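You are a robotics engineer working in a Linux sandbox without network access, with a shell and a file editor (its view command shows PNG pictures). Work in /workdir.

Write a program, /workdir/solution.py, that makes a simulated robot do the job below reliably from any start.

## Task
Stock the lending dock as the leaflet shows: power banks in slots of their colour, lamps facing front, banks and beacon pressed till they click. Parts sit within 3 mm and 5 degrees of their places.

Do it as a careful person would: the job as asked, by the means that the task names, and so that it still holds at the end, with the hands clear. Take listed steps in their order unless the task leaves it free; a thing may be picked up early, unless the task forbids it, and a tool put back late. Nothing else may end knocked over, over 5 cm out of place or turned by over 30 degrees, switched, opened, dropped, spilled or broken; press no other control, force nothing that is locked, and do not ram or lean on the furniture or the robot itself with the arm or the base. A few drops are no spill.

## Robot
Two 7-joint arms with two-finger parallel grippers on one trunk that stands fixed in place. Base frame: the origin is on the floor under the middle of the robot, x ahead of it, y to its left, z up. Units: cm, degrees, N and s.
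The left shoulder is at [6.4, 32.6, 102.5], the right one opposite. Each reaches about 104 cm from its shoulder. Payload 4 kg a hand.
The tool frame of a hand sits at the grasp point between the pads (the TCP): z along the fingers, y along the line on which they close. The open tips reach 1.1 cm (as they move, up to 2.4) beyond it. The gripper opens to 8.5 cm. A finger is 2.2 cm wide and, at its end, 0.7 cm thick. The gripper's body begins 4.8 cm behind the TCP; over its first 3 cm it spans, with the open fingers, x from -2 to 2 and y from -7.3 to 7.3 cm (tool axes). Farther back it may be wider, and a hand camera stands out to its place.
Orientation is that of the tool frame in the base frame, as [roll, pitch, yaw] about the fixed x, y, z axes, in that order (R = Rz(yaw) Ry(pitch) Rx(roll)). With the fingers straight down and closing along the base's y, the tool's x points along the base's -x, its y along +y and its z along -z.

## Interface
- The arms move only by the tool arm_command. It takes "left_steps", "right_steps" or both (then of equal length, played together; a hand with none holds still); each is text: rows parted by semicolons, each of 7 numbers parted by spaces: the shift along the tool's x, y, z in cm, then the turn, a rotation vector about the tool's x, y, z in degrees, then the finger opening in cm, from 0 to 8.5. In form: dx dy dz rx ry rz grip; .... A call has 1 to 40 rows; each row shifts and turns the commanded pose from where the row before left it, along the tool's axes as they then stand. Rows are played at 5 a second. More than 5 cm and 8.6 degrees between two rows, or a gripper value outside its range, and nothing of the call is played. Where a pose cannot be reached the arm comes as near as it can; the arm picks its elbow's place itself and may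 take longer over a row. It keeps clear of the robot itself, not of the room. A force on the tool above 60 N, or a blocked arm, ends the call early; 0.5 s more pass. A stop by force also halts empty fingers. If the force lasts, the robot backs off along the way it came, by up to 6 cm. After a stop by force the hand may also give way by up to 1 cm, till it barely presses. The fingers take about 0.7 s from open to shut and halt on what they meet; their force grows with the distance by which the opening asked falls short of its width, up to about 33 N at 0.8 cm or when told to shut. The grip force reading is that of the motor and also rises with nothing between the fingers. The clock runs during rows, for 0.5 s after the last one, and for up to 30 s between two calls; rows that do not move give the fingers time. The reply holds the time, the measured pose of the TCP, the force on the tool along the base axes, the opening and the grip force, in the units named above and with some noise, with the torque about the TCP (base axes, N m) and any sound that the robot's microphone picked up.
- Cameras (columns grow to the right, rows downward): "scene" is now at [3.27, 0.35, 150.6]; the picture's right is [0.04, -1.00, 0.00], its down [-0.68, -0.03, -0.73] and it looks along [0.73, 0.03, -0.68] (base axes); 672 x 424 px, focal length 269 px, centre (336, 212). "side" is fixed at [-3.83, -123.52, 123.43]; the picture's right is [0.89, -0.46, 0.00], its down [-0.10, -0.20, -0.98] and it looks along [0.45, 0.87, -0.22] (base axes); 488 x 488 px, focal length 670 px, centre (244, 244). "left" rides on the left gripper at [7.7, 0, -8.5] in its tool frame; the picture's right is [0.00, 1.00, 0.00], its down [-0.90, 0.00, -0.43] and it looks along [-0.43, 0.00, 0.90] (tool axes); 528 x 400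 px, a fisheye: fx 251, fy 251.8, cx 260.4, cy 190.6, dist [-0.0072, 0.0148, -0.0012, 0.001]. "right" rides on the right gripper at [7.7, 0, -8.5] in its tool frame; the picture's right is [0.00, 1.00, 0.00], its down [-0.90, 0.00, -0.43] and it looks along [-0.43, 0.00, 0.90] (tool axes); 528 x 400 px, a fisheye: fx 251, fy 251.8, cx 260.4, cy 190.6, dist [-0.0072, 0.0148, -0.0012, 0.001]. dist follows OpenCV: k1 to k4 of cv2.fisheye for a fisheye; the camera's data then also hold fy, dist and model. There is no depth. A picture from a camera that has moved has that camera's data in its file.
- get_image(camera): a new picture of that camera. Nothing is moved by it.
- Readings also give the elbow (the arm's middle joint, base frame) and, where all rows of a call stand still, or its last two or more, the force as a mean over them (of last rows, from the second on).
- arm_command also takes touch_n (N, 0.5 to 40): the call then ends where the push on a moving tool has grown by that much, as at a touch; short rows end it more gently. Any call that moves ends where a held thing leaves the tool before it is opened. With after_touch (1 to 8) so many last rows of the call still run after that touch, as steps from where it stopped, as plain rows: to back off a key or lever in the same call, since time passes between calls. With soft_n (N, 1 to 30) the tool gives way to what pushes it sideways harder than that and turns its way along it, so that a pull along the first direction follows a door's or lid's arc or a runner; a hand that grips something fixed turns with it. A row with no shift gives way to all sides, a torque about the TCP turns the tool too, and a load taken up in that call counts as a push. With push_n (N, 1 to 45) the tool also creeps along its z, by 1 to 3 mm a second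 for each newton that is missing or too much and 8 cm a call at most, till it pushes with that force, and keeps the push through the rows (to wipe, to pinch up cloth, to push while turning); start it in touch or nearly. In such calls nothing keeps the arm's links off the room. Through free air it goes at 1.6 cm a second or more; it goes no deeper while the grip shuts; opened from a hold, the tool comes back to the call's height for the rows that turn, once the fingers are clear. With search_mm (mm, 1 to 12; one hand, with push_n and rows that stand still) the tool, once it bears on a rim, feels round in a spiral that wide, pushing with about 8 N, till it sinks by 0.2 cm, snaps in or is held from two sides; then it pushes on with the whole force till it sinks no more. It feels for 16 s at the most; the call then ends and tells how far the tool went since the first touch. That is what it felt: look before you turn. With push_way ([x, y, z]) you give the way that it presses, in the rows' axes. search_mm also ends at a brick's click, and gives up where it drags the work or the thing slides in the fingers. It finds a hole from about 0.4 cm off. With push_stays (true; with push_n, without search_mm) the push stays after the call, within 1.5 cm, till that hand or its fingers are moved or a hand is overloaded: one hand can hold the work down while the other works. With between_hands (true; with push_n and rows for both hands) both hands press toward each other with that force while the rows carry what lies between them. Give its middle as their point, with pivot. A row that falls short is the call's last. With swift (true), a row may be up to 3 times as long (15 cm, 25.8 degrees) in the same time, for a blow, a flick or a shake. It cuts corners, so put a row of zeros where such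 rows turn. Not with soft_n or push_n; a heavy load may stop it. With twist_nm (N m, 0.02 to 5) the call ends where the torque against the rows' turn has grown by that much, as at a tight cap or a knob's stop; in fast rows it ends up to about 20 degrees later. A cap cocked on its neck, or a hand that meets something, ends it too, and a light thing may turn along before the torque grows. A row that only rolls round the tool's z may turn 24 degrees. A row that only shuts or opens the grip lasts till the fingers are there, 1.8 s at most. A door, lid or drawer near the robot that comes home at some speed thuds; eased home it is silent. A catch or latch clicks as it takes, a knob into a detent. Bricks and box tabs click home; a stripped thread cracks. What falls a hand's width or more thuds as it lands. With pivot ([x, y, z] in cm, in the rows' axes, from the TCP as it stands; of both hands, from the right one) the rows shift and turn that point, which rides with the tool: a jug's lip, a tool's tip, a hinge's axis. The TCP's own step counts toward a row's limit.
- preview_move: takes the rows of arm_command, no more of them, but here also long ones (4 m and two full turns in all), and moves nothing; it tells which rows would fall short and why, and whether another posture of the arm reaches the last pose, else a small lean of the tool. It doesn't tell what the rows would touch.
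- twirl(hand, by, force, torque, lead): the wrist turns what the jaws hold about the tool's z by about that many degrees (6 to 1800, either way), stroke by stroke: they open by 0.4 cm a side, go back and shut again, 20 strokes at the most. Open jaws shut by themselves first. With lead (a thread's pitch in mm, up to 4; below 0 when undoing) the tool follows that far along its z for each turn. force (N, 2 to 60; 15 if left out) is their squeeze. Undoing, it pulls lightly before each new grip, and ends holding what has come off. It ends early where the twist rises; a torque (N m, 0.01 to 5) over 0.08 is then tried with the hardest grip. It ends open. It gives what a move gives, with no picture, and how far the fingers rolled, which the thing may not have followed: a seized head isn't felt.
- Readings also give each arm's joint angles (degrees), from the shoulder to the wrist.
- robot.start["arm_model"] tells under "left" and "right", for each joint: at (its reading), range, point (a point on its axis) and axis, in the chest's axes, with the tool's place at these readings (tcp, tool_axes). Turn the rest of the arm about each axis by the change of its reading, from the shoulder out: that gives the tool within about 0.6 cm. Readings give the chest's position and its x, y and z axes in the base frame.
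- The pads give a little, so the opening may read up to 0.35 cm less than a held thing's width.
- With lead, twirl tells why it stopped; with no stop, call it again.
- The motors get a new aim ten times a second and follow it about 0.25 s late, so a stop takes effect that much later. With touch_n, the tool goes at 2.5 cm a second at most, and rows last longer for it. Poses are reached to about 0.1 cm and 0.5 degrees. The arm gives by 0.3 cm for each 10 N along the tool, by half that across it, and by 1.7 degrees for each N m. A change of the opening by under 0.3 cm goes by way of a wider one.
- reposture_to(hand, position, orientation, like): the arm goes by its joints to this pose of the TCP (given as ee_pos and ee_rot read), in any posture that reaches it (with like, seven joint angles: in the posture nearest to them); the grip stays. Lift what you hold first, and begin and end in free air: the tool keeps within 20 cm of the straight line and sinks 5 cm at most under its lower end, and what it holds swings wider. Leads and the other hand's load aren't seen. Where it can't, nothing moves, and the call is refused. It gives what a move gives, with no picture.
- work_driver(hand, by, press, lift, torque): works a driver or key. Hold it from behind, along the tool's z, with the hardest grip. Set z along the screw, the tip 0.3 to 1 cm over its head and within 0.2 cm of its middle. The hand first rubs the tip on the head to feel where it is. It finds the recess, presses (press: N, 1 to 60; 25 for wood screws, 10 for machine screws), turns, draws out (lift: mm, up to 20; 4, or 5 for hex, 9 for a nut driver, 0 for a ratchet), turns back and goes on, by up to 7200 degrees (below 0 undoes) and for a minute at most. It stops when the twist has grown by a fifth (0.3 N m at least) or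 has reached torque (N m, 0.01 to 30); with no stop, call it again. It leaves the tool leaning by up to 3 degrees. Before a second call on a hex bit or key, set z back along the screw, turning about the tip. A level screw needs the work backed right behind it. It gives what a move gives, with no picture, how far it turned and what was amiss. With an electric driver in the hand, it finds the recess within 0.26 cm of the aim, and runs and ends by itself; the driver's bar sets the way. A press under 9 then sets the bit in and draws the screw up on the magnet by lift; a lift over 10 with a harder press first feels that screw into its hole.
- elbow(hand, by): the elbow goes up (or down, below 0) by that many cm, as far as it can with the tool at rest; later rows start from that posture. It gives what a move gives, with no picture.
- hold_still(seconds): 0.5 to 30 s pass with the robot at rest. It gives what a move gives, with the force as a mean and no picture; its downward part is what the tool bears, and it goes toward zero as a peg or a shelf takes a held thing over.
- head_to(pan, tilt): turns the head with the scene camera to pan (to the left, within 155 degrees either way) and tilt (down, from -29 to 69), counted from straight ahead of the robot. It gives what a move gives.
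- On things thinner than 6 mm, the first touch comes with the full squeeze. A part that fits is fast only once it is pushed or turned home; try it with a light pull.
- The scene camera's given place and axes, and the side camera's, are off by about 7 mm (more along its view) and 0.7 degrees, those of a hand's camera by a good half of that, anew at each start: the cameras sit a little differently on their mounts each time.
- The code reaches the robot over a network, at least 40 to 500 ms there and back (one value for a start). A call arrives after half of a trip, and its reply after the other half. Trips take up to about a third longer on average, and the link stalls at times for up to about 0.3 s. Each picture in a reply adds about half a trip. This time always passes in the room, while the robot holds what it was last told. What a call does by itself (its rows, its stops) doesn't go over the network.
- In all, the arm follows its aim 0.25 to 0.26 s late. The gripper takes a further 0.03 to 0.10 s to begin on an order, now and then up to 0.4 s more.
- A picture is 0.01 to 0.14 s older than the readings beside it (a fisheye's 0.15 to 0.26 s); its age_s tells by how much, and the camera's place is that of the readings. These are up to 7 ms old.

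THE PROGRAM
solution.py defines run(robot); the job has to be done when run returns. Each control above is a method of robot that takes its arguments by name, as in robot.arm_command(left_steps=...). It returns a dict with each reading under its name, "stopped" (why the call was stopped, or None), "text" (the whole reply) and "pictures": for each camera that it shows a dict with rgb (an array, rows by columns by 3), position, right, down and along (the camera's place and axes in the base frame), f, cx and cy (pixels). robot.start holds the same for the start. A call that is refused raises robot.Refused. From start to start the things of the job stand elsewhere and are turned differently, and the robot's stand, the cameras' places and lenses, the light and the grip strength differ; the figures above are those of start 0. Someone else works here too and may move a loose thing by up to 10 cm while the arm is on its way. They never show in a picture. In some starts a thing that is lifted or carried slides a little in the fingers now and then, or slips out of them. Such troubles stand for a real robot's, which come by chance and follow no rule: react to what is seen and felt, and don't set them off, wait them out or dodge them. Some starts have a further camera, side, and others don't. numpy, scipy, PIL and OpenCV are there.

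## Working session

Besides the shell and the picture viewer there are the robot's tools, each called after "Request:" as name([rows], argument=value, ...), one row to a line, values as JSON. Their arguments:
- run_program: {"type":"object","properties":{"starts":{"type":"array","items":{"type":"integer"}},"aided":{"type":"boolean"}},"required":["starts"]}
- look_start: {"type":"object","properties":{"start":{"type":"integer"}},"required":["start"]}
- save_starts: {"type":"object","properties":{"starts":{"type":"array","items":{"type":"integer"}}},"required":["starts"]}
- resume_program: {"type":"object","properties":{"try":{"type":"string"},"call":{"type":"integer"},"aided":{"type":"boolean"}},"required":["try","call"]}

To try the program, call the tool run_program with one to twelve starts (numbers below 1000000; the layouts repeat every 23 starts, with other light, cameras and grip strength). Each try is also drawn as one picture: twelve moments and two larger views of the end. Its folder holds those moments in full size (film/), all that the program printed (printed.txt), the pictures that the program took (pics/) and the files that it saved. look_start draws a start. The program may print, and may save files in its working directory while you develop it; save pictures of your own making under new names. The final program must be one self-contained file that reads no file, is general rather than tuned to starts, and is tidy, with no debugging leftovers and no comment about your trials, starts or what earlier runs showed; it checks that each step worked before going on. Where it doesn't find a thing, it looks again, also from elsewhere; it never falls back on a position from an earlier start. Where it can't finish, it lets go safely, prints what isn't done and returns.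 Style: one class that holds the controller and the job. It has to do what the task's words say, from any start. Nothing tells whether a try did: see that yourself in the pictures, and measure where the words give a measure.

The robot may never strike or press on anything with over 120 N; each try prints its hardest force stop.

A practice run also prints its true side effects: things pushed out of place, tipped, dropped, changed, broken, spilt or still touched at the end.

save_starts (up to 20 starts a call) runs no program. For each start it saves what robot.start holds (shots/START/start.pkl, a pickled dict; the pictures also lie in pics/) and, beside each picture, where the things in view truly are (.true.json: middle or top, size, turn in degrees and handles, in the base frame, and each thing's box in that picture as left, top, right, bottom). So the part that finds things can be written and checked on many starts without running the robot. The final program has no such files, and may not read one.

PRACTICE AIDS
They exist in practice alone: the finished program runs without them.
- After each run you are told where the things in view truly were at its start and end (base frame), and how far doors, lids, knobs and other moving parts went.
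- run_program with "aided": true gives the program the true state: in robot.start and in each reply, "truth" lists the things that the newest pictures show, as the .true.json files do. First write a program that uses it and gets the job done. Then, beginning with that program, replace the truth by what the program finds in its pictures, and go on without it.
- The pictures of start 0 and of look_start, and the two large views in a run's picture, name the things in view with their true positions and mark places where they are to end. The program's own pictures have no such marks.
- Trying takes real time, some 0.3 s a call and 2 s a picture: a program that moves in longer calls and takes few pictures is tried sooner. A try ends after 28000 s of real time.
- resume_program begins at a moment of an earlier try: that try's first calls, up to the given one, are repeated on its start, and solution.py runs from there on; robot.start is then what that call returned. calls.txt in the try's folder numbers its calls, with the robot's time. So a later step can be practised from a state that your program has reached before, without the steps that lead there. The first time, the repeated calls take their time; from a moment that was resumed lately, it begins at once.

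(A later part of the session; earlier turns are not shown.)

View /workdir/w/a.png

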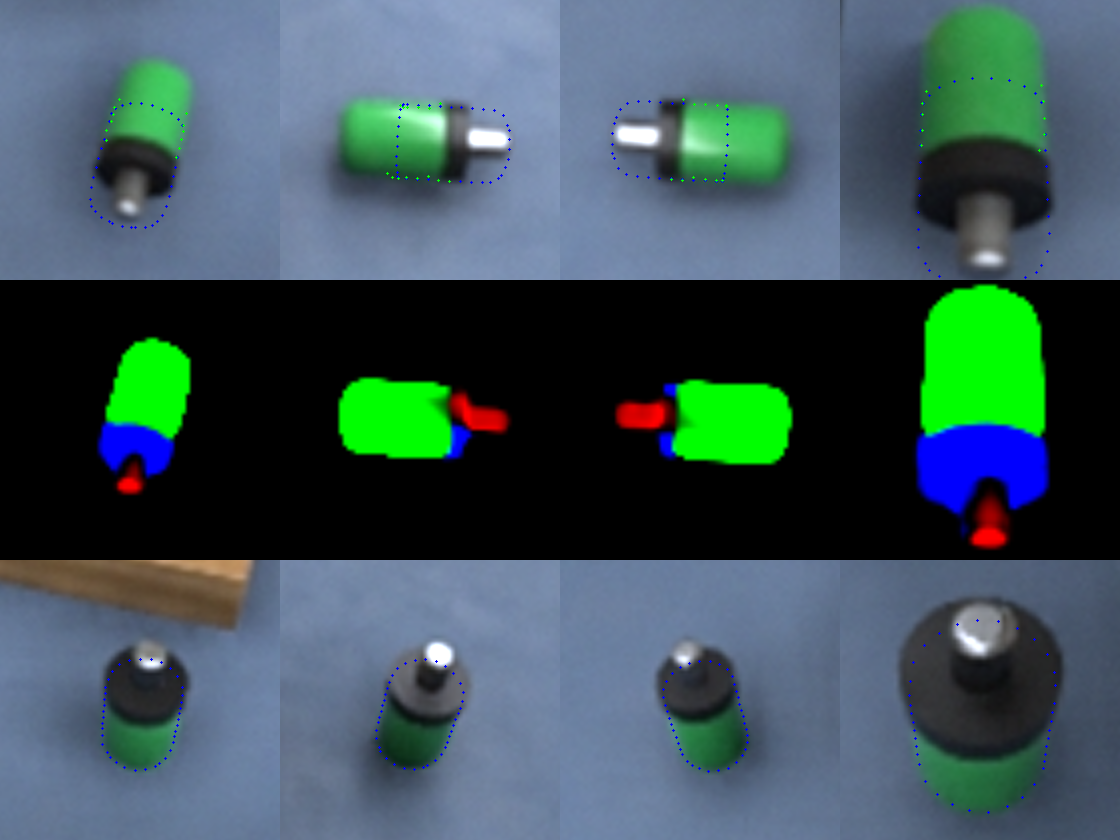

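```bash
cd /workdir; ls w; wc w/p1_vision.py w/p2_job.py w/p3_dev.py; cat w/p1_vision.py
```

```text
a.png
aided.py
aided2.py
al.py
brief.py
build.sh
cal0.pkl
cal18.pkl
cal21.pkl
cam.py
cls.py
col.py
data.py
layouts.py
lg.sh
lib.py
mont.py
more_ep.py
o1.txt
o2.txt
ov.py
p1_v1.bak
p1_vision.py
p2_job.py
p2_v1.bak
p3_dev.py
reach.py
rp.py
sc0.png
sc1.png
sc2.png
sc3.png
seg.sh
starts.txt
sv.py
t1.py
t10.py
t11.py
t2.py
t3.py
t4.py
t5.py
t6.py
t7.py
t8.py
t9.py
x_drop.py
x_latch.py
x_yaw.py
  482  3163 23334 w/p1_vision.py
  696  4330 38220 w/p2_job.py
   72   578  4590 w/p3_dev.py
 1250  8071 66144 total
"""Stock the lending dock: six power banks, the ready beacon and the sign, in the leaflet's order.

Units are cm, degrees and N. Poses are 4 x 4 matrices in the base frame. A thing's own frame sits
at its middle, with x toward its back, y along its width and z up.
"""
import contextlib
import itertools
import re
from types import SimpleNamespace as Record

import cv2
import numpy as np
from numpy.linalg import inv
from scipy.spatial import ConvexHull
from scipy.spatial.transform import Rotation

HANDS = {'left': 1, 'right': -1}
OTHER = {'left': 'right', 'right': 'left'}
UP = np.array([0., 0., 1.])
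DOWN = np.diag([-1., 1., -1.])
IMPOSSIBLE = 1000
FAR = 1000


# ---------------------------------------------------------------- geometry

def turn(axes, degrees):
    return Rotation.from_euler(axes, degrees, degrees=True).as_matrix()


def to_rotvec(R):
    return Rotation.from_matrix(R).as_rotvec(degrees=True)


def from_rotvec(v):
    return Rotation.from_rotvec(v, degrees=True).as_matrix()


def frame(place=(0, 0, 0), R=np.eye(3)):
    T = np.zeros(np.broadcast_shapes(np.shape(place)[:-1], R.shape[:-2]) + (4, 4))
    T[..., :3, :3], T[..., :3, 3], T[..., 3, 3] = R, place, 1
    return T


def nudge(change):
    """The pose of a shift and a rotation vector, six numbers in all."""
    return frame(change[..., :3], from_rotvec(change[..., 3:]))


def shifted(T, by):
    return frame(T[..., :3, 3] + by, T[..., :3, :3])


def rotated(T, vectors):
    return vectors @ np.swapaxes(T[..., :3, :3], -1, -2).copy()


def placed(T, points):
    return rotated(T, points) + T[..., None, :3, 3]


def apart(A, B):
    """Distance and angle between two poses."""
    return norm(A[:3, 3] - B[:3, 3]), norm(to_rotvec(A[:3, :3].T @ B[:3, :3]))


def dot(a, b):
    return np.einsum('...i,...i', a, b)


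def norm(v):
    return np.sqrt(dot(v, v))


def unit(v):
    return v / (norm(v)[..., None] + 1e-9)


def angle(a, b):
    return np.degrees(np.arccos(np.clip(dot(unit(a), unit(b)), -1, 1)))


def wrap(degrees):
    return (degrees + 180) % 360 - 180


def ramp(value, zero, one):
    return np.clip((value - zero) / (one - zero), 0, 1)


def box(middle, size):
    return np.array([middle, np.multiply(size, .5)], float)


def corners(block):
    return block[0] + block[1] * list(itertools.product((-1, 1), repeat=3))


def clearance(poses, boxes, things):
    """For each pose of a body made of boxes: its gap to the things, along the best separating axis."""
    own = np.swapaxes(poses[:, :3, :3], 1, 2)
    middles = placed(poses, boxes[..., 0, :])
    least = np.full(len(poses), np.inf)
    for thing in things:
        theirs = np.broadcast_to(thing.pose[:3, :3].T, own.shape)
        crossed = unit(np.cross(own[:, :, None], theirs[:, None])).reshape(-1, 9, 3)
        axes = np.concatenate([own, theirs, crossed], 1).transpose(0, 2, 1)
        reach = boxes[..., 1, :] @ abs(own @ axes)
        for middle, half in thing.boxes:
            gaps = abs((middles - placed(thing.pose, middle)) @ axes) - reach - (half @ abs(theirs @ axes))[:, None]
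            least = np.minimum(least, gaps.max(2).min(1))
    return least


# ---------------------------------------------------------------- the things of the job

TABLE_HEIGHT = 74.
# Name and place in the dock's frame, in the leaflet's order: back row, front row, beacon, sign.
SEATS = [('teal', (.2, -8, 3.3)), ('red', (.2, 0, 3.3)), ('yellow', (.2, 8, 3.3)),
         ('yellow', (-5.2, -8, 3.3)), ('teal', (-5.2, 0, 3.3)), ('red', (-5.2, 8, 3.3)),
         ('beacon', (5.8, -9.5, 4.8)), ('sign', (6, 2, 6.7))]
FLIPS = frame(R=np.array([np.eye(3), turn('z', 180), turn('x', 180), turn('y', 180)]))
QUARTER_TURNS = Rotation.create_group('O').as_matrix()
PART_COLOURS = ('red', 'yellow', 'teal', 'green', 'purple')
# Hue, its spread, and the saturations from which the colour is possible and sure. Shaded yellow turns orange.
HUES = [('red', 0, 17, .2, .45), ('yellow', 48, 11, .25, .55), ('yellow', 38, 11, .68, .8), ('teal', 183, 17, .2, .4),
        ('green', 118, 42, .15, .35), ('purple', 296, 44, .1, .25), ('wood', 29, 11, .15, .3), ('table', 217, 15, .08, .18)]


def patch(colour, points, count=160, crisp=True):
    """A convex piece of one colour, with probes spread over its surface; a crisp one has edges to measure by."""
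    hull = ConvexHull(points)
    triangles = points[hull.simplices]
    areas = norm(np.cross(triangles[:, 1] - triangles[:, 0], triangles[:, 2] - triangles[:, 0]))
    steps = (np.arange(count) + .5) / count
    which = np.searchsorted(np.cumsum(areas) / areas.sum(), steps)
    u, v = np.sqrt(steps * count * .755 % 1), steps * count * .57 % 1
    probes = np.einsum('kn,nkd->nd', [1 - u, u * v, u * (1 - v)], triangles[which])
    return Record(colour=colour, points=points, crisp=crisp, probes=probes, normals=hull.equations[which, :3],
                  area=hull.area / count)


def panel(colour, middle, size):
    """A flat patch that only serves to recognise a thing."""
    return patch(colour, corners(box(middle, np.maximum(size, .02))), 80, False)


def rings(profile):
    return np.array([(r * np.cos(a), r * np.sin(a), z) for z, r in profile for a in np.arange(16) * np.pi / 8])


def make(name):
    """The model of a thing.

    It has solid boxes, coloured patches, the height of its middle over the table when it stands, and for a
    part the holds (closing axis, width, points to pinch, cost) and the marks that tell its front and its top.
    """
    holds, marks = [], []
    if name == 'table':
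        stands, boxes, patches = -5, [box((6, 0, 0), (92, 122, 10))], []
    elif name == 'dock':
        stands, boxes = 3.5, [box((0, 0, 0), (17, 26, 7))]
        patches = [patch(colour, corners(box((x, y, 3.5), (3.19, 7.44, .02))), 60) for colour, (x, y, _) in SEATS[:6]]
        patches += [panel('white', (x, 0, 3.5), (long, 26, 0)) for x, long in ((5.3, 6.4), (-2.5, 2), (-7.7, 1.6))]
        patches += [panel('purple', (-8.5, 0, 0), (0, 24, 5.2)), panel('table', (-11, 0, -3.4), (4, 26, 0))]
        patches += [panel('table', (-2, y, -3.4), (13, 3, 0)) for y in (-15, 15)]
    elif name == 'rack':
        stands, boxes = 1.6, [box((0, 0, 0), (23, 9.6, 3.2))]
        patches = [patch('wood', corners(boxes[0]), 300)]
    elif name == 'leaflet':
        stands, boxes = 4, [box((9.7, 0, 2.25 * k - 1.75), (19.4 - 3.2 * k, 42, 4.5 * k + 4.5)) for k in range(6)]
        foot = corners(box((1.4, 0, 0), (.02, 42, 8.5))) @ turn('y', 20).T
        patches = [patch('not table', foot, crisp=False), panel('table', (-2.5, 0, -3.9), (5, 48, 0))]
        patches += [panel('table', (1.4, y, 0), (0, 5, 8)) for y in (-23.5, 23.5)]
    elif name == 'sign':
        stands, boxes = 6.3, [box((0, 0, 1.15), (.6, 12, 7.7)), box((0, 0, -3.5), (.6, 6, 3))]
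        patches = [patch('purple', corners(boxes[0]), 240), patch('purple', corners(boxes[1]), 40)]
        holds = [(0, .6, [(0, y, z) for y in (-4.8, -2.4, 0, 2.4, 4.8)], cost) for z, cost in ((3.5, 0), (1, 15), (-1.5, 15))]
        holds += [(1, 6, [(0, 0, -4.3), (0, 0, -3.5)], 40), (2, 7.7, [(0, y, 1.15) for y in (-4.6, 4.6)], 50)]
    elif name == 'beacon':
        stands, boxes = 4.5, [box((0, 0, .7), (2.5, 2.5, 4)), box((0, 0, -2), (1, 1, 1.4))]
        patches = [patch('green', rings([(-.7, 1.2), (2.15, 1.2), (2.5, 1.07), (2.7, .7)])),
                   patch('black', rings([(-1.3, 1.3), (-.7, 1.3)]), 100, False)]
        patches[1].normals[:, 2] = 0
        holds = [(axis, 2.5, [(0, 0, 1.4), (0, 0, .6)], cost) for axis, cost in ((1, 0), (0, 30))]
        holds.append((2, 5.4, [(0, 0, 0)], 80))
    else:
        stands, boxes = 6.2, [box((0, 0, 0), (1.7, 6, 10.8))]
        rounded = [corners(box((0, 0, 0), 2 * boxes[0][1] - .24 * (1 - axis))) for axis in np.eye(3)]
        patches = [patch(name, np.concatenate(rounded), 260)]
        holds = [(1, 6, [(0, 0, 4.2)], 0), (1, 6, [(0, 0, z) for z in (2, 0, -2, -4.2)], 15),
                 (0, 1.7, [(0, 0, 4.2)], 60), (0, 1.7, [(0, 0, 0), (0, 0, -3.5)], 75)]
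        marks = [box((-.85, 0, 3.85), (0, 4.8, 1.7)), box((0, 0, 5.4), (.8, 2, 0))]
    return Record(name=name, stands=stands, boxes=np.array(boxes), patches=patches, holds=holds, marks=marks,
                  pose=None, facing=np.zeros(len(FLIPS)), grasp=None, latched=False, seated=False)


# ---------------------------------------------------------------- the hand

WIDE_OPEN = 8.5
SPARE = .75      # room beside each finger on the way to a part
RELEASE = .35    # the same when letting go in the dock
HOVER = 7        # how far off a grasp the hand stops to look
PASSING = 200    # the cost of passing a part from hand to hand
HAND_CAMERA = np.array([7.7, 0, -8.5])
CLEAR_SIGHT = unit(np.array([-.25, 0, 1]))
# The left hand's survey: how far left of the dock it looks, from which side and distance, and the camera's side.
TOUR = [(18, (-.9, 0, 1), 30, (-1, 0, 0)), (-14, (-.9, .2, 1), 32, (-1, 0, 0)), (0, (-.3, -.2, 1), 22, (0, -1, 0)),
        (8, (.25, 0, 1), 26, (1, 0, 0)), (-3, (-.1, .6, 1), 24, (0, 1, 0))]


def finger_tip(opening):
    """How far the finger tips reach beyond the TCP; they swing on links."""
    return np.sqrt(5.72 ** 2 - (opening / 2 - .45) ** 2) - 3.2


def hand_boxes(opening, spare=0):
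    """The hand in its tool frame (fingers, palm, wrist, camera), with the fingers `spare` farther out each."""
    tip, half = finger_tip(opening), opening / 2 + spare
    links = ((2.2, .75, 0, 1.5), (2.2, 1.4, 1.5, 2.25), (3.9, 3.1, 3.75, 3))
    fingers = [box((0, side * (half + thick / 2), tip - start - long / 2), (wide, thick, long))
               for side in (1, -1) for wide, thick, start, long in links]
    return np.array(fingers + [box((0, 0, -7.4), (4, 13 + .2 * opening, 5.2)), box((0, 0, -22), (9, 9, 28)),
                               box((7.5, 0, -11), (7, 11, 6))])


def grasps_of(part):
    """Every way to pinch a part: the tool's poses in the part's frame, the widths, and a cost for a poor hold."""
    tilts = np.arange(-180, 180, 5.)[:, None]
    pad = np.mgrid[-1:1.1:.5, 0:1, -3.65:0:.2].reshape(3, -1).T
    families = []
    for axis, width, points, cost in part.holds:
        spins = np.roll(np.eye(3), axis - 1, 0) @ turn('z', [[0], [180]])
        turns = (turn('xyz'[axis], tilts)[:, None] @ spins).reshape(-1, 3, 3)
        depths = frame(np.outer((-.4, -.15, .15, .4, .7, 1.1, 1.6, 2.1) - finger_tip(width), UP))
        poses = (frame(np.array(points)[:, None], turns)[:, :, None] @ depths).reshape(-1, 4, 4)
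        poses = poses[clearance(poses, hand_boxes(width, .5), [Record(pose=np.eye(4), boxes=part.boxes)]) > .25]
        touch = placed(poses, pad + finger_tip(width) * UP)
        area = .09 * np.any([(abs(touch - middle) < half).all(2) for middle, half in part.boxes], 0).sum(1)
        costs = cost + 50 / (area + .5) + 2 * norm(poses[:, :2, 3])
        families.append((poses[area > .4], np.full(np.sum(area > .4), width), costs[area > .4]))
    return map(np.concatenate, zip(*families))


def drawn_back(tools, distance):
    """The tool moved off a grasp as steeply upward as it can go with the part still between its fingers."""
    closing = tools[..., :3, 1]
    return shifted(tools, distance * unit(UP - closing[..., 2:] * closing - .002 * tools[..., :3, 2]))


def backed_off(tools, distance):
    return tools @ frame(-distance * UP)


def crowding(gap, least, ample):
    """A cost for a gap to other things: none if it is ample, prohibitive if it is below the least."""
    return IMPOSSIBLE * (gap < least) + 25 * ramp(gap, ample, least)


def cheapest(costs, surcharge):
    """The least total cost and its index; the slow surcharge is worked out only for those that may win."""
    best = (np.inf, 0)
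    order = np.argsort(costs)
    for batch in np.array_split(order, len(order) // 150 + 1):
        if costs[batch[0]] >= min(best[0], IMPOSSIBLE):
            break
        totals = costs[batch] + surcharge(batch)
        best = min(best, (totals.min(), batch[totals.argmin()]))
    return best


# ---------------------------------------------------------------- pictures

def colour_maps(rgb):
    """For each colour, how well every pixel of a white-balanced picture shows it, from 0 to 255."""
    hue, saturation, value = cv2.split(cv2.cvtColor(cv2.GaussianBlur(rgb, (0, 0), .6), cv2.COLOR_RGB2HSV))
    lit = ramp(saturation * value, .02, .05)
    maps = {}
    for name, middle, spread, low, high in HUES:
        shown = ramp(abs(wrap(hue - middle)), spread + 2, spread - 3) * ramp(saturation, low, high) * lit
        maps[name] = np.maximum(shown, maps.get(name, 0))
    maps['black'] = ramp(value, .35, .25) * ramp(saturation * value, .08, .04)
    maps['white'] = ramp(saturation, .2, .1) * ramp(value, .4, .6)
    maps['not table'] = 1 - maps['table']
    return {name: np.uint8(255 * shown) for name, shown in maps.items()}


def pixels(view, local):
    """Where points, given in the camera's frame, fall in its picture."""
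    if view.dist is None:
        scale = 1 / np.maximum(local[..., 2], 1e-3)
    else:
        radius = np.hypot(local[..., 0], local[..., 1]) + 1e-9
        off = np.arctan2(radius, local[..., 2])
        scale = off * np.polyval([*view.dist[::-1], 1], off * off) / radius
    return local[..., :2] * scale[..., None] * view.focal + view.centre


def rays(view, spots):
    """The directions, in the camera's frame, in which pixels look."""
    flat = (spots - view.centre) / view.focal
    if view.dist is None:
        return unit(np.concatenate([flat, np.ones_like(flat[..., :1])], -1))
    off = radius = norm(flat)[..., None]
    for _ in range(3):
        off = radius / np.polyval([*view.dist[::-1], 1], off * off)
    return np.concatenate([unit(flat) * np.sin(off), np.cos(off)], -1)


def sample(image, spots):
    """The values of a picture at the nearest pixels; zero outside it."""
    column, row = np.rint(spots[..., 0]).astype(int), np.rint(spots[..., 1]).astype(int)
    height, width = image.shape
    inside = (column >= 0) & (column < width) & (row >= 0) & (row < height)
    return image[row * inside, column * inside] * inside


def outline(piece, local_pose, spacing=.35):
    """Points round a patch's silhouette, in its own frame, and the way along the silhouette at each."""
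    local = placed(local_pose, piece.points)
    axis = unit(local.mean(0))
    across = unit(np.cross((.1, 1, 0), axis))
    flat = local @ np.array([across, np.cross(axis, across)]).T / np.maximum(local @ axis, .1)[:, None]
    ring = piece.points[ConvexHull(flat, qhull_options='QJ').vertices]
    sides = np.roll(ring, -1, 0) - ring
    ends = np.cumsum(norm(sides))
    along = np.arange(spacing / 2, ends[-1], spacing)
    which = np.searchsorted(ends, along)
    ways = unit(sides[which])
    return ring[which] + sides[which] - ways * (ends[which] - along)[:, None], ways


def with_scenery(view, things, sought):
    """The view with the known things in it: how far each pixel sees, and its evidence for the sought thing's colours.

    Colours that the known things account for are no evidence, nor are those of the room beyond the table.
    """
    height, width = view.brightness.shape
    ways = rays(view, np.stack(np.meshgrid(np.arange(1, width, 3), np.arange(1, height, 3)), -1))
    depth = np.full(ways.shape[:2], FAR, np.float32)
    unexplained = {colour: shown.copy() for colour, shown in view.colours.items()}
    for thing in things + view.limbs:
        eye = inv(thing.pose) @ view.pose
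        slopes = 1 / (np.tensordot(eye[:3, :3], ways, (1, 2)) + 1e-9)
        for middle, half in thing.boxes:
            centre, spread = slopes * (middle - eye[:3, 3])[:, None, None], abs(slopes) * half[:, None, None]
            enters, leaves = (centre - spread).max(0), (centre + spread).min(0)
            depth = np.where((enters > 0) & (enters < leaves), np.minimum(depth, enters), depth)
        for piece in thing.patches:
            local = placed(inv(eye), outline(piece, inv(eye), 1)[0])
            if local[:, 2].min() > 1:
                ring = [np.int32(np.rint(pixels(view, local)))]
                cv2.polylines(cv2.fillPoly(unexplained[piece.colour], ring, 0), ring, True, 0, 3)
    depth = cv2.erode(np.float32(depth), np.ones((2, 2)))
    depth = cv2.resize(depth, (width, height), interpolation=cv2.INTER_NEAREST)
    strangers = sum(np.float32(unexplained[colour]) for colour in PART_COLOURS) / 255
    against = np.clip(1 - .7 * strangers, .3, 1) * (.5 + .5 * ramp(view.brightness, .2, .4))
    evidence = {colour: (unexplained[colour] * (depth < FAR) - (255 - view.colours[colour]) * against) / 255
                for colour in {piece.colour for piece in sought.patches}}
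    return Record(**vars(view), depth=depth * (view.brightness > 0), evidence=evidence)


def support(thing, poses, views, every=1):
    """For each pose: by how many pixels the pictures speak for the thing being there, and how many they show of it."""
    votes, shown = np.zeros(len(poses)), np.zeros(len(poses))
    for view in views:
        local_poses = inv(view.pose) @ poses
        for piece in thing.patches:
            local = placed(local_poses, piece.probes[::every])
            distance, spots = norm(local), pixels(view, local)
            area = np.maximum(0, -dot(rotated(local_poses, piece.normals[::every]), local))
            area *= piece.area * view.focal[0] ** 2 / np.maximum(distance, 5) ** 3
            area *= (distance < sample(view.depth, spots) + .3)
            votes += dot(area, sample(view.evidence[piece.colour], spots))
            shown += area.sum(1)
    return votes, shown


def coloured(places, colour, views):
    """For each place: how many of the views show that colour there, less those that show another."""
    votes = 0
    for view in views:
        local = placed(inv(view.pose), places)
        spots = pixels(view, local)
        votes += sample(cv2.blur(view.evidence[colour], (5, 5)), spots) * (norm(local) < sample(view.depth, spots))
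    return votes


def climb(thing, poses, views, spread, rounds=14):
    """The best-supported pose near the given ones, by a random search that narrows round by round."""
    random = np.random.default_rng(0)
    votes = support(thing, poses, views, 3)[0]
    for k in range(rounds):
        best = np.argsort(-votes)[:max(3, 48 >> k // 3)]
        poses, votes = poses[best], votes[best]
        tried = poses[:, None] @ nudge(random.normal(size=(200 // len(best), 6)) * spread * .85 ** k)
        tried = np.concatenate([poses[:, None], tried], 1)
        results = support(thing, tried.reshape(-1, 4, 4), views)[0].reshape(len(best), -1)
        poses, votes = tried[np.arange(len(best)), results.argmax(1)], results.max(1)
    return poses[votes.argmax()]


def edges(piece, pieces, pose, view, reach):
    """Match a patch's silhouette to colour edges up to `reach` pixels away.

    Gives the matched points, the edges' places and normals in the picture, and the number of points in sight.
    """
    local_pose = inv(view.pose) @ pose
    points, ways = outline(piece, local_pose)
    local = placed(local_pose, points)
    spots = pixels(view, local)
    normals = unit(pixels(view, placed(local_pose, points + .05 * ways)) - spots)[:, ::-1] * (1, -1)
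    in_sight = np.all([norm(local) < sample(view.depth, spots + k * normals) + .8 for k in (-2, 2)], 0)
    for twin in (other for other in pieces if other.colour == piece.colour and other is not piece):
        shadow = ConvexHull([(0, 0, 0), *3 * placed(local_pose, twin.points)], qhull_options='QJ').equations
        in_sight &= (local @ shadow[:, :3].T + shadow[:, 3]).max(1) > -.03
    offsets = np.arange(-reach - 3, reach + 3.1, .5)
    line = np.float32(spots[:, None] + offsets[:, None] * normals[:, None])
    rgb, shown = (cv2.remap(image, line, None, cv2.INTER_LINEAR) for image in (view.rgb, view.colours[piece.colour]))
    slope = norm(np.roll(rgb, -1, 1) - np.roll(rgb, 1, 1))
    inner, outer = (np.mean([np.roll(shown, side * k, 1) for k in (3, 4, 5)], 0) / 255 for side in (1, -1))
    leaving = np.maximum(inner - outer, 0) * (abs(offsets) <= reach)
    peak = (leaving * np.sqrt(slope) * np.exp(-(offsets / reach) ** 2 / 2)).argmax(1)
    weights = slope ** 2 * (abs(offsets - offsets[peak, None]) < 1.6) + 1e-12
    found = spots + normals * (dot(weights, offsets) / weights.sum(1))[:, None]
    good = in_sight & (leaving[np.arange(len(peak)), peak] > .3)
    return points[good], found[good], normals[good], in_sight.sum()


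def fit(thing, pose, views, spread, cameras=(), reaches=(8, 5, 3, 2), pivot=None):
    """Refine a pose on the edges in the views; `spread` is its expected error in the axes of `pivot`.

    The mounts of the named cameras are refined along with it. Gives the pose, the corrections to those mounts,
    and the share of the silhouette that was found where it then belongs.
    """
    pivot = pose if pivot is None else pivot
    scale = np.array([spread] + [(.4, .4, .4, .4, .4, .4)] * len(cameras))
    pieces = [piece for piece in thing.patches if piece.crisp]

    def unpack(x):
        change, *mounts = nudge(x.reshape(-1, 6) * scale)
        return pivot @ change @ inv(pivot) @ pose, dict(zip(cameras, mounts))

    def misses(x):
        moved, mounts = unpack(x)
        return np.concatenate([
            dot(pixels(view, placed(inv(view.pose @ mounts.get(view.camera, np.eye(4))) @ moved, points)) - found, normals)
            for view, points, found, normals in matches])

    x = np.zeros(scale.size)
    for reach in reaches:
        moved, mounts = unpack(x)
        matches, in_sight = [], 0
        for view in views:
            seen_from = Record(**{**vars(view), 'pose': view.pose @ mounts.get(view.camera, np.eye(4))})
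            *lists, counts = zip(*(edges(piece, pieces, moved, seen_from, reach) for piece in pieces))
            matches.append((view, *map(np.concatenate, lists)))
            in_sight += sum(counts)
        for _ in range(3):
            miss = misses(x)
            slopes = np.array([misses(x + step) - miss for step in .01 * np.eye(len(x))]) / .01
            weighted = slopes / (1 + (4 * miss / reach) ** 2)
            x = x - np.linalg.solve(weighted @ slopes.T + 2 * np.eye(len(x)), weighted @ miss + 2 * x)
    close = np.concatenate([np.full(len(points), max(1.2, .08 * view.focal[0] / apart(view.pose, pose)[0]))
                            for view, points, *_ in matches])
    return *unpack(x), np.sum(abs(misses(x)) < close) / max(in_sight, 15)


def marked(thing, pose, view):
    """How strongly a picture shows a bank's lamps and socket where this pose puts them; below zero, it doesn't."""
    score = 0
    for middle, half in thing.marks:
        local_pose = inv(view.pose) @ pose
        local = placed(local_pose, middle + half * np.random.default_rng(0).uniform(-1, 1, (150, 3)))
        distance, spots = norm(local), pixels(view, local)
        squarely = -rotated(local_pose, np.sign(middle) * (half == 0)) @ unit(local.mean(0))
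        in_sight = distance < sample(view.depth, spots) + .3
        width = 2 * half[half > 0].min() * squarely * view.focal[0] / distance.mean()
        if width > 2.5 and in_sight.mean() > .8:
            dark, bright = np.percentile(sample(view.brightness, spots[in_sight]), (4, 96))
            score += width * (.74 - dark / bright)
    return score
```

```bash
cd /workdir; sed -n 1,420p w/p2_job.py
```

```text
# ---------------------------------------------------------------- the controller and the job

class DockStocker:
    """Finds the dock and the parts with the cameras and brings each part to its seat.

    A step that fails raises RuntimeError; the job then frees the hands, looks for the part again and retries.
    """

    def __init__(self, robot):
        self.robot, self.now = robot, robot.start
        self.arms = {hand: self.arm_geometry(hand) for hand in HANDS}
        self.grip = dict.fromkeys(HANDS, WIDE_OPEN)
        self.held = {}
        self.whites = {}
        self.mounts = {camera: np.eye(4) for camera in ('scene', *HANDS)}
        self.orientations = Rotation.random(12000, random_state=0).as_matrix()
        self.table, self.dock, self.leaflet, *self.racks = map(make, ('table', 'dock', 'leaflet', 'rack', 'rack'))
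        self.table.pose = frame((60, 0, TABLE_HEIGHT + self.table.stands))
        self.parts = [make(name) for name, _ in SEATS]

    # ------------------------------------------------------------ what is where

    def tool(self, hand):
        return frame(self.now[hand + '_ee_pos'], turn('xyz', self.now[hand + '_ee_rot']))

    def limb(self, hand):
        """A hand and its forearm as things."""
        tool = self.tool(hand)
        wrist = backed_off(tool, self.arms[hand].hand)[:3, 3]
        up = self.now[hand + '_elbow'] - wrist
        forearm = frame(wrist + up / 2, from_rotvec(unit(np.cross(UP, up)) * angle(UP, up)))
        return [Record(pose=tool, boxes=hand_boxes(self.now[hand + '_opening']), patches=[]),
                Record(pose=forearm, boxes=[box((0, 0, 0), (9, 9, norm(up) + 9))], patches=[])]

    def table_height(self):
        return self.table.pose[2, 3] - self.table.stands

    def things(self, *without):
        """All things whose pose is known, apart from the given ones."""
        return [thing for thing in (self.table, self.dock, self.leaflet, *self.racks, *self.parts)
                if thing.pose is not None and not any(thing is other for other in without)]

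    def seat(self, part):
        return self.dock.pose @ frame(next(place for other, (_, place) in zip(self.parts, SEATS) if other is part))

    def height(self, part):
        """How far a part is above its seat."""
        return part.pose[2, 3] - self.seat(part)[2, 3]

    def depth(self, part):
        """How deep a seated part reaches into the dock."""
        bottom = self.seat(part)[2, 3] + np.min(part.boxes[:, 0, 2] - part.boxes[:, 1, 2])
        return self.dock.pose[2, 3] + self.dock.stands - bottom

    def is_in_seat(self, part):
        distance, turned = apart(part.pose, self.seat(part))
        return distance < .6 and (angle(part.pose[:3, 2], UP) if part.name == 'beacon' else turned) < 8

    def is_home(self, part):
        return self.is_in_seat(part) and (part.latched or part.name == 'sign')

    # ------------------------------------------------------------ the arms' reach

    def arm_geometry(self, hand):
        model = self.now['arm_model'][hand]
        joints, axes = np.add(model['point'], self.now['chest position']), np.array(model['axis'])
        tool = self.tool(hand)
        sense = np.sign(axes[6] @ tool[:3, 2])
        hinge = axes[5] * np.sign(axes[5] @ np.cross(joints[5] - joints[3], tool[:3, 2])) @ tool[:3, :3]
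        return Record(shoulder=np.append(joints[0, :2], joints[1, 2]), upper=norm(joints[3] - joints[1]),
                      fore=norm(joints[5] - joints[3]), hand=norm(tool[:3, 3] - joints[5]), sense=sense,
                      roll=sense * model['at'][6] + np.degrees(np.arctan2(hinge[1], hinge[0])))

    def posture(self, hand, tools):
        """With the elbow up: the wrist's place, its distance from the shoulder, and how far it bends and rolls."""
        arm, forward = self.arms[hand], tools[..., :3, 2]
        wrist = tools[..., :3, 3] - arm.hand * forward
        span, line = norm(wrist - arm.shoulder), unit(wrist - arm.shoulder)
        along = np.clip((arm.upper ** 2 - arm.fore ** 2 + span ** 2) / (2 * span), 0, arm.upper)[..., None]
        out = np.array([0, .2 * HANDS[hand], 1])
        elbow = arm.shoulder + along * line + np.sqrt(arm.upper ** 2 - along ** 2) * unit(out - dot(out, line)[..., None] * line)
        hinge = np.cross(wrist - elbow, forward)
        roll = arm.roll - np.degrees(np.arctan2(dot(hinge, tools[..., :3, 1]), dot(hinge, tools[..., :3, 0])))
        return wrist, span, angle(wrist - elbow, forward), wrap(roll)

    def strain(self, hand, tools, rolled=150):
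        """A cost for tool poses that bring the arm near its limits, near the trunk or far out to a side."""
        wrist, span, bend, roll = self.posture(hand, tools)
        slack = self.arms[hand].upper + self.arms[hand].fore - span
        excesses = (8 * (3.5 - slack), 3 * (bend - 105), 35 - bend, 2 * (abs(roll) - rolled), 4 * (34 - span),
                    4 * (25 - wrist[..., 0]), 4 * (abs(wrist[..., 1]) - 62), 2 * (-10 - HANDS[hand] * wrist[..., 1]))
        return IMPOSSIBLE * ((slack < .8) | (bend > 120)) + np.maximum(excesses, 0).sum(0)

    # ------------------------------------------------------------ moving

    def read(self, reply):
        self.now = reply
        for hand, part in self.held.items():
            part.pose = self.tool(hand) @ inv(part.grasp)
            for sound in re.findall('snap|click|pop', str(reply.get('heard'))):
                part.latched = sound != 'pop' and apart(part.pose, self.seat(part))[0] < 3

    def rows(self, hand, poses):
        steps = inv(poses[:-1]) @ poses[1:]
        table = np.column_stack([steps[:, :3, 3], to_rotvec(steps[:, :3, :3]), np.full(len(steps), self.grip[hand])])
        return {hand + '_steps': '; '.join(' '.join(f'{value:.4f}' for value in row) for row in table)}

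    def play(self, hand, poses, **options):
        """Lead the tool through the poses; false if it was stopped on the way."""
        poses = np.array([self.tool(hand), *poses])
        for first in range(0, len(poses) - 1, 40):
            self.read(self.robot.arm_command(**self.rows(hand, poses[first:first + 41]), **options))
            self.check_hold(hand)
            if self.now['stopped'] or 'out of reach' in self.now['text']:
                return False
        return True

    def check_hold(self, hand):
        part = self.held.get(hand)
        if part is not None and abs(self.now[hand + '_opening'] - part.width) > min(.6, .7 * part.width):
            raise RuntimeError('it is not in the fingers')

    def way(self, start, goal, step, other_way_round=False):
        """Poses that ease from start to goal: a straight line, a swing of the tool's axis and a roll about it."""
        swing = unit(np.cross(start[:3, 2], goal[:3, 2])) * angle(start[:3, 2], goal[:3, 2])
        roll = to_rotvec((from_rotvec(swing) @ start[:3, :3]).T @ goal[:3, :3])[2]
        roll -= other_way_round * np.copysign(360, roll)
        line = goal[:3, 3] - start[:3, 3]
        count = int(1.5 * max(norm(line) / step, np.hypot(roll, norm(swing)) / 8.4)) + 1
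        share = np.arange(1, count + 1)[:, None] / count
        share = share ** 2 * (3 - 2 * share)
        return frame(start[:3, 3] + share * line, from_rotvec(share * swing) @ start[:3, :3] @ turn('z', share * roll))

    def move(self, hand, goal, step=3, **options):
        return self.play(hand, self.way(self.tool(hand), goal, step), **options)

    def move_up(self, hand, by, step=3, **options):
        return self.move(hand, shifted(self.tool(hand), by * UP), step, **options)

    def settle(self, hand, goal, tolerance):
        """Work off the small error with which the arm comes to rest."""
        for _ in range(6):
            tool = self.tool(hand)
            shift, twist = goal[:3, 3] - tool[:3, 3], to_rotvec(goal[:3, :3] @ tool[:3, :3].T)
            if norm(shift * (1, 1, .4)) < tolerance and norm(twist) < .4:
                break
            self.move(hand, frame(tool[:3, 3] + .7 * shift, from_rotvec(.5 * twist) @ tool[:3, :3]))

    def fingers(self, hand, opening):
        self.grip[hand] = min(opening, WIDE_OPEN)
        self.play(hand, [self.tool(hand)])

    def room(self, hand, tools, things):
        """The gap between a hand at these poses, with what it holds, and the things."""
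        gap = clearance(tools, hand_boxes(max(self.now[hand + '_opening'], self.grip[hand])), things)
        part = self.held.get(hand)
        return gap if part is None else np.minimum(gap, clearance(tools @ inv(part.grasp), part.boxes, things))

    def obstacles(self, hand):
        return self.things(self.held.get(hand)) + self.limb(OTHER[hand])

    def route(self, hand, goal):
        """The poses of the best way across to a goal, lifted at both ends by as much as leaves room."""
        start, options = self.tool(hand), []
        roll_now = self.arms[hand].sense * self.now[hand + '_joint angles'][6]
        for other_way_round in (False, True):
            poses = np.array([start, *self.way(start, goal, 3 if hand in self.held else 4.5, other_way_round)])
            rolls = np.unwrap([roll_now, *self.posture(hand, poses)[3]], period=360)[2:]
            options.append((max(abs(rolls).max(), 168), poses))
        poses = min(options, key=lambda option: option[0])[1]
        lifts = np.array(list(itertools.product((0, 2, 4, 6, 8, 11, 14, 18, 24), repeat=2)))
        share = np.linspace(0, 1, len(poses))
        share = share ** 2 * (3 - 2 * share)
        routes = shifted(poses, (lifts @ [1 - share, share])[..., None] * UP)
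        things = self.obstacles(hand)

        def tightness(some):
            gap = self.room(hand, routes[some].reshape(-1, 4, 4), things).reshape(len(some), -1).min(1)
            return 2 * crowding(gap, .3, 3) - 20 * np.minimum(gap, 0)

        costs = self.strain(hand, routes, 180)[:, 1:].max(1) / 2 + .5 * lifts.sum(1)
        return routes[np.argmin(costs + tightness(np.arange(len(lifts))))]

    def reachable(self, hand, poses):
        some = poses[np.unique(np.linspace(0, len(poses) - 1, 30).astype(int))]
        return hand + ' hand would fall short' not in self.robot.preview_move(**self.rows(hand, np.array([self.tool(hand), *some])))

    def travel(self, hand, goal):
        """Go up, across and down to a pose in free air."""
        poses = self.route(hand, goal)
        if not self.reachable(hand, poses):
            self.unwind(hand)
            poses = self.route(hand, goal)
            if not self.reachable(hand, poses):
                raise RuntimeError(f'the {hand} hand does not get there')
        rise = self.way(self.tool(hand), poses[0], 3) if poses[0, 2, 3] > self.tool(hand)[2, 3] + .1 else []
        if not self.play(hand, [*rise, *poses[1:]]):
            raise RuntimeError(f'the {hand} hand was stopped on its way')
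        if poses[-1, 2, 3] > goal[2, 3] + .1:
            self.move(hand, goal, **({'touch_n': 6} if hand in self.held else {}))

    def parking(self, hand):
        return frame((42, 42 * HANDS[hand], self.table_height() + 30), turn('z', 90) @ DOWN)

    def park(self, hand):
        if apart(self.tool(hand), self.parking(hand))[0] > 1:
            self.travel(hand, self.parking(hand))
            if abs(self.now[hand + '_joint angles'][2]) > 30:
                self.unwind(hand)

    def unwind(self, hand):
        """Go by the joints to the parking pose, in the plain elbow-up posture, if the arm finds a way."""
        goal, lacking = self.parking(hand), self.table_height() + 26 - self.tool(hand)[2, 3]
        if lacking > 0:
            self.move_up(hand, lacking)
        with contextlib.suppress(self.robot.Refused):
            self.read(self.robot.reposture_to(
                hand=hand, position=goal[:3, 3].tolist(), like=[-15, 15, 0, 95, 0, 70, 75 * HANDS[hand]],
                orientation=Rotation.from_matrix(goal[:3, :3]).as_euler('xyz', degrees=True).tolist()))
        self.check_hold(hand)

    # ------------------------------------------------------------ looking

    def look(self, camera):
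        picture = self.robot.get_image(camera=camera)['pictures'][camera]
        if camera not in self.whites:
            dullest = picture['rgb'].min(2)
            self.whites[camera] = np.median(picture['rgb'][dullest >= np.percentile(dullest, 97)], 0)
        rgb = np.float32(picture['rgb'] / self.whites[camera])
        axes = Rotation.from_matrix(np.transpose([picture['right'], picture['down'], picture['along']])).as_matrix()
        return Record(camera=camera, pose=frame(picture['position'], axes) @ self.mounts[camera], rgb=rgb,
                      brightness=rgb.max(2), colours=colour_maps(rgb), dist=picture.get('dist'),
                      focal=np.array([picture['f'], picture.get('fy', picture['f'])]),
                      centre=np.array([picture['cx'], picture['cy']]), limbs=self.limb('left') + self.limb('right'))

    def look_at(self, hand, target, side, distance, heading=None, headroom=11):
        """A picture of the target from about that side of it, with the camera on the `heading` side of the hand."""
        self.grip[hand] = WIDE_OPEN
        turns, farther = np.tile(self.orientations, (3, 1, 1)), np.repeat([0, 4, 8], len(self.orientations))
        tools = frame(target - turns @ HAND_CAMERA - (distance + farther)[:, None] * (turns @ CLEAR_SIGHT), turns)
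        costs = angle(-turns @ CLEAR_SIGHT, np.array(side)) + self.strain(hand, tools) + 5 * farther
        costs += .1 * angle(turns[:, :, 0], self.tool(hand)[:3, 0]) if heading is None else .4 * angle(turns[:, :, 0], heading)
        keep_out = Record(pose=shifted(self.table.pose, headroom * UP), boxes=self.table.boxes)
        things = self.obstacles(hand) + [keep_out]
        cost, best = cheapest(costs, lambda some: crowding(self.room(hand, tools[some], things), 3.5, 6))
        if cost >= IMPOSSIBLE:
            raise RuntimeError(f'the {hand} hand finds no place to look from')
        self.travel(hand, tools[best])
        self.play(hand, [self.tool(hand)])
        return self.look(hand)

    def staged(self, views, sought):
        return [with_scenery(view, self.things(sought), sought) for view in views]

    def agreement(self, thing, views):
        """From -1 to 1, how well staged views bear out a thing's pose; 0 where they show next to nothing of it."""
        votes, shown = support(thing, thing.pose[None], views)
        return votes[0] / max(shown[0], 20)

    def guesses(self, thing, views):
        """Likely poses of a thing: standing anywhere on the table; for a part also its seat, and any pose at all."""
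        random, is_part = np.random.default_rng(0), bool(thing.holds)
        surface = self.table.pose[:3, 3] - self.table.stands * UP
        if is_part:
            places = surface + np.mgrid[-40:45:1.2, -60:60:1.2, .4:18:1.2].reshape(3, -1).T
            votes = coloured(places, thing.patches[0].colour, views)
        else:
            x, y, yaw = np.mgrid[-40:45:2.4, -60:60:2.4, -30:31:30].reshape(3, -1)
            places = surface + np.column_stack([x, y, 0 * x + thing.stands])
            votes = support(thing, frame(places, turn('z', yaw[:, None])), views, 13)[0]
        places = places[np.argsort(-votes)[:100]]
        standing = np.repeat(places * (1, 1, 0) + (surface[2] + thing.stands) * UP, 8, 0)
        turns = turn('z', random.normal(0, 35, (800, 1)))
        yield climb(thing, frame(standing, turns), views, np.array([1.2, 1.2, is_part, 0, 0, 10]))
        if is_part:
            yield self.seat(thing)
            turns, spread = self.orientations[:2400].copy(), np.array([1, 1, 1, 12, 12, 12])
            turns[::2] = turn('z', random.uniform(0, 360, (1200, 1))) @ random.choice(QUARTER_TURNS, 1200)
            pose = climb(thing, frame(np.repeat(places, 24, 0), turns), views, spread)
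            yield climb(thing, pose @ frame(R=QUARTER_TURNS), views, spread, 18)

    def search(self, thing, views):
        """Give a thing the pose that the views bear out best, or none; true if they leave no doubt."""
        thing.pose = None
        views, found = self.staged(views, thing), []
        for pose in self.guesses(thing, views):
            share, lean = 1, 6 if found else .1
            if thing.holds:
                pose, _, share = fit(thing, pose, views, (.5, .5, .5, lean, lean, 5))
            (votes,), (shown,) = support(thing, pose[None], views)
            found.append((votes * (.5 + share) * (1 if found else 1.1) * (votes > .25 * max(shown, 20)), pose))
            sure = votes > .5 * shown and share > .8
            if sure:
                break
        score, pose = max(found, key=lambda candidate: candidate[0])
        if score > 0:
            thing.pose = pose
            self.straighten(thing)
            thing.facing = 2.5 * (thing.pose @ FLIPS)[:, 2, 2]
            self.tell_facing(thing, views)
        return sure

    def find_leaflet(self, overview):
        """The leaflet stands behind the dock, in the way of the wrists; its foot shows against the table."""
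        x, y, yaw = np.mgrid[10:35:1.5, -21:22:2, -30:31:6].reshape(3, -1)
        poses = self.dock.pose @ frame(np.column_stack([x, y, 0 * x + .5]), turn('z', yaw[:, None]))
        self.leaflet.pose = climb(self.leaflet, poses, self.staged([overview], self.leaflet), np.array([.5, .5, 0, 0, 0, 2]))

    def straighten(self, thing):
        """Of the poses that look alike, take the upright one that faces the robot; a beacon turns with its rack."""
        if thing.name == 'beacon':
            axis = thing.pose[:3, 2]
            racks = [rack.pose for rack in self.racks if rack.pose is not None] + [self.dock.pose]
            side = min(racks, key=lambda rack: apart(rack, thing.pose)[0])[:3, 1] if axis[2] > .95 else np.cross(UP, axis)
            back = unit(np.cross(side, axis))
            thing.pose = frame(thing.pose[:3, 3], np.transpose([back, np.cross(axis, back), axis]))
        elif thing.name == 'rack' or thing.holds:
            alike = thing.pose @ FLIPS[:2 if thing.name == 'sign' else 4]
            thing.pose = max(alike, key=lambda pose: pose[0, 0] + 2 * pose[2, 2])

    def tell_facing(self, part, views):
        """Add what staged views show of a bank's lamps and socket to what is known; true if that turns it round."""
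        if part.marks:
            for view in views:
                pose = fit(part, part.pose, [view], (.15, .15, .15, .3, .3, .3), reaches=(3,))[0]
                part.facing += [marked(part, pose @ flip, view) for flip in FLIPS]
        best = part.facing.argmax()
        part.facing, part.pose = part.facing[np.arange(len(FLIPS)) ^ best], part.pose @ FLIPS[best]
        if part.grasp is not None:
            part.grasp = FLIPS[best] @ part.grasp
        return best > 0

    def take_stock(self, views):
        """Search for all loose things that have not been found yet or are not where they were.

        Those that are left in doubt are searched once more when it is known what hides them.
        """
        loose = self.racks + [part for part in self.parts if not part.seated]
        for thing in loose:
            if thing.pose is not None and self.agreement(thing, self.staged(views, thing)) < .25:
                thing.pose = None
        for thing in [thing for thing in loose if thing.pose is None and not self.search(thing, views)]:
            self.search(thing, views)

    def survey(self):
        """Find the dock, calibrate the cameras on its coloured frames, and find all the rest."""
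        for pan, tilt in ((0, 50), (25, 50), (-25, 50), (0, 35)):
            self.read(self.robot.head_to(pan=pan, tilt=tilt))
            overview = self.look('scene')
            self.search(self.dock, [overview])
            if self.dock.pose is not None:
                break
        else:
            raise RuntimeError('the dock is not to be seen')
        self.find_leaflet(overview)
        rough, views = self.dock.pose, []
        for hand in HANDS:
            for y, side, distance, heading in TOUR:
                target = placed(rough, np.array([(-2, y * HANDS[hand], 3.5)]))[0]
                mirror = np.array([1, HANDS[hand], 1])
                views.append(self.look_at(hand, target, side * mirror, distance, heading * mirror))
            self.park(hand)
        staged = [with_scenery(view, [self.table], self.dock) for view in views]
        pose = climb(self.dock, rough[None], staged[::3], np.array([1, 1, 0, 0, 0, 2]))
        pose, mounts, share = fit(self.dock, pose, staged, (1, 1, .02, .01, .01, 2), tuple(HANDS), (10, 6, 3, 2))
        if share < .4:
            raise RuntimeError('the slots of the dock are not to be made out')
        self.mounts = {**mounts, 'scene': inv(overview.pose) @ pose @ inv(rough) @ overview.pose}
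        for view in (overview, *views):
            view.pose = view.pose @ self.mounts[view.camera]
        self.dock.pose, self.leaflet.pose = pose, pose @ inv(rough) @ self.leaflet.pose
        self.table.pose = shifted(pose, (self.table.stands - self.dock.stands) * UP)
        self.take_stock([overview, *views])
        for first, second in itertools.combinations(range(len(SEATS)), 2):
            one, other = self.parts[first], self.parts[second]
            if one.name == other.name and one.pose is not None and other.pose is not None:
                if (one.pose[1, 3] > other.pose[1, 3]) != (SEATS[first][1][1] > SEATS[second][1][1]):
                    self.parts[first], self.parts[second] = other, one

    def find_again(self, part):
        """Look for a part from the head, then close up where it seems to be or was last, then all round the dock."""
        spots = [] if part.pose is None else [part.pose[:3, 3]]
        spots += list(placed(self.dock.pose, np.array([(6, 20, 0), (6, -20, 0), (-20, 20, 0), (-20, -20, 0)])))
        overview = self.look('scene')
        self.search(part, [overview])
        for _ in range(len(spots) + 2):
            if part.pose is None and not spots:
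                break
            spot = spots.pop(0) if part.pose is None else part.pose[:3, 3]
            spot = np.append(spot[:2], min(spot[2], self.table_height() + 8))
            hand = 'left' if spot[1] > 0 else 'right'
            sides = (-.7, 0, 1), (.2, .7, 1), (.2, -.7, 1)
            views = [overview] + [self.look_at(hand, spot, side, 27, headroom=15) for side in sides]
            self.park(hand)
            part.pose = None
            self.take_stock(views)
            if part.pose is not None and norm(part.pose[:2, 3] - spot[:2]) < 8:
                return
        part.pose = None

    def confirm(self, part, views):
        """Refine a resting part's pose on staged close pictures; false if they don't show it there."""
        spread = (.5, .5, .1, .3, .3, 3) if part.pose[2, 2] > .995 else (.15, .15, .15, 1, 1, 1)
        pose, _, share = fit(part, part.pose, views, spread)
        if share > .5:
            part.pose = pose
        return share > .5

    def measure_hold(self, hand, views):
        """Measure how the part sits in the fingers; gives how far it has slid and the share of its outline found."""
        part, tool = self.held[hand], self.tool(hand)
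        views, results = self.staged(views, part), []
        for sideways, down in [(0, 0), *itertools.product((0, -.8, .8), (0, .7, 1.4, 2.1, -.7))]:
            start = shifted(part.pose, tool[:3, 0] * sideways + tool[:3, 2] * down)
            spread = (.5, .1, .5, .1, 3, .1) if results else (.1, .1, .1, .1, .4, .1)
            pose, _, share = fit(part, start, views, spread, reaches=(10, 5, 3, 2) if results else (4, 2), pivot=tool)
            results.append((share - .06 * bool(results), pose))
            if share > .85:
```

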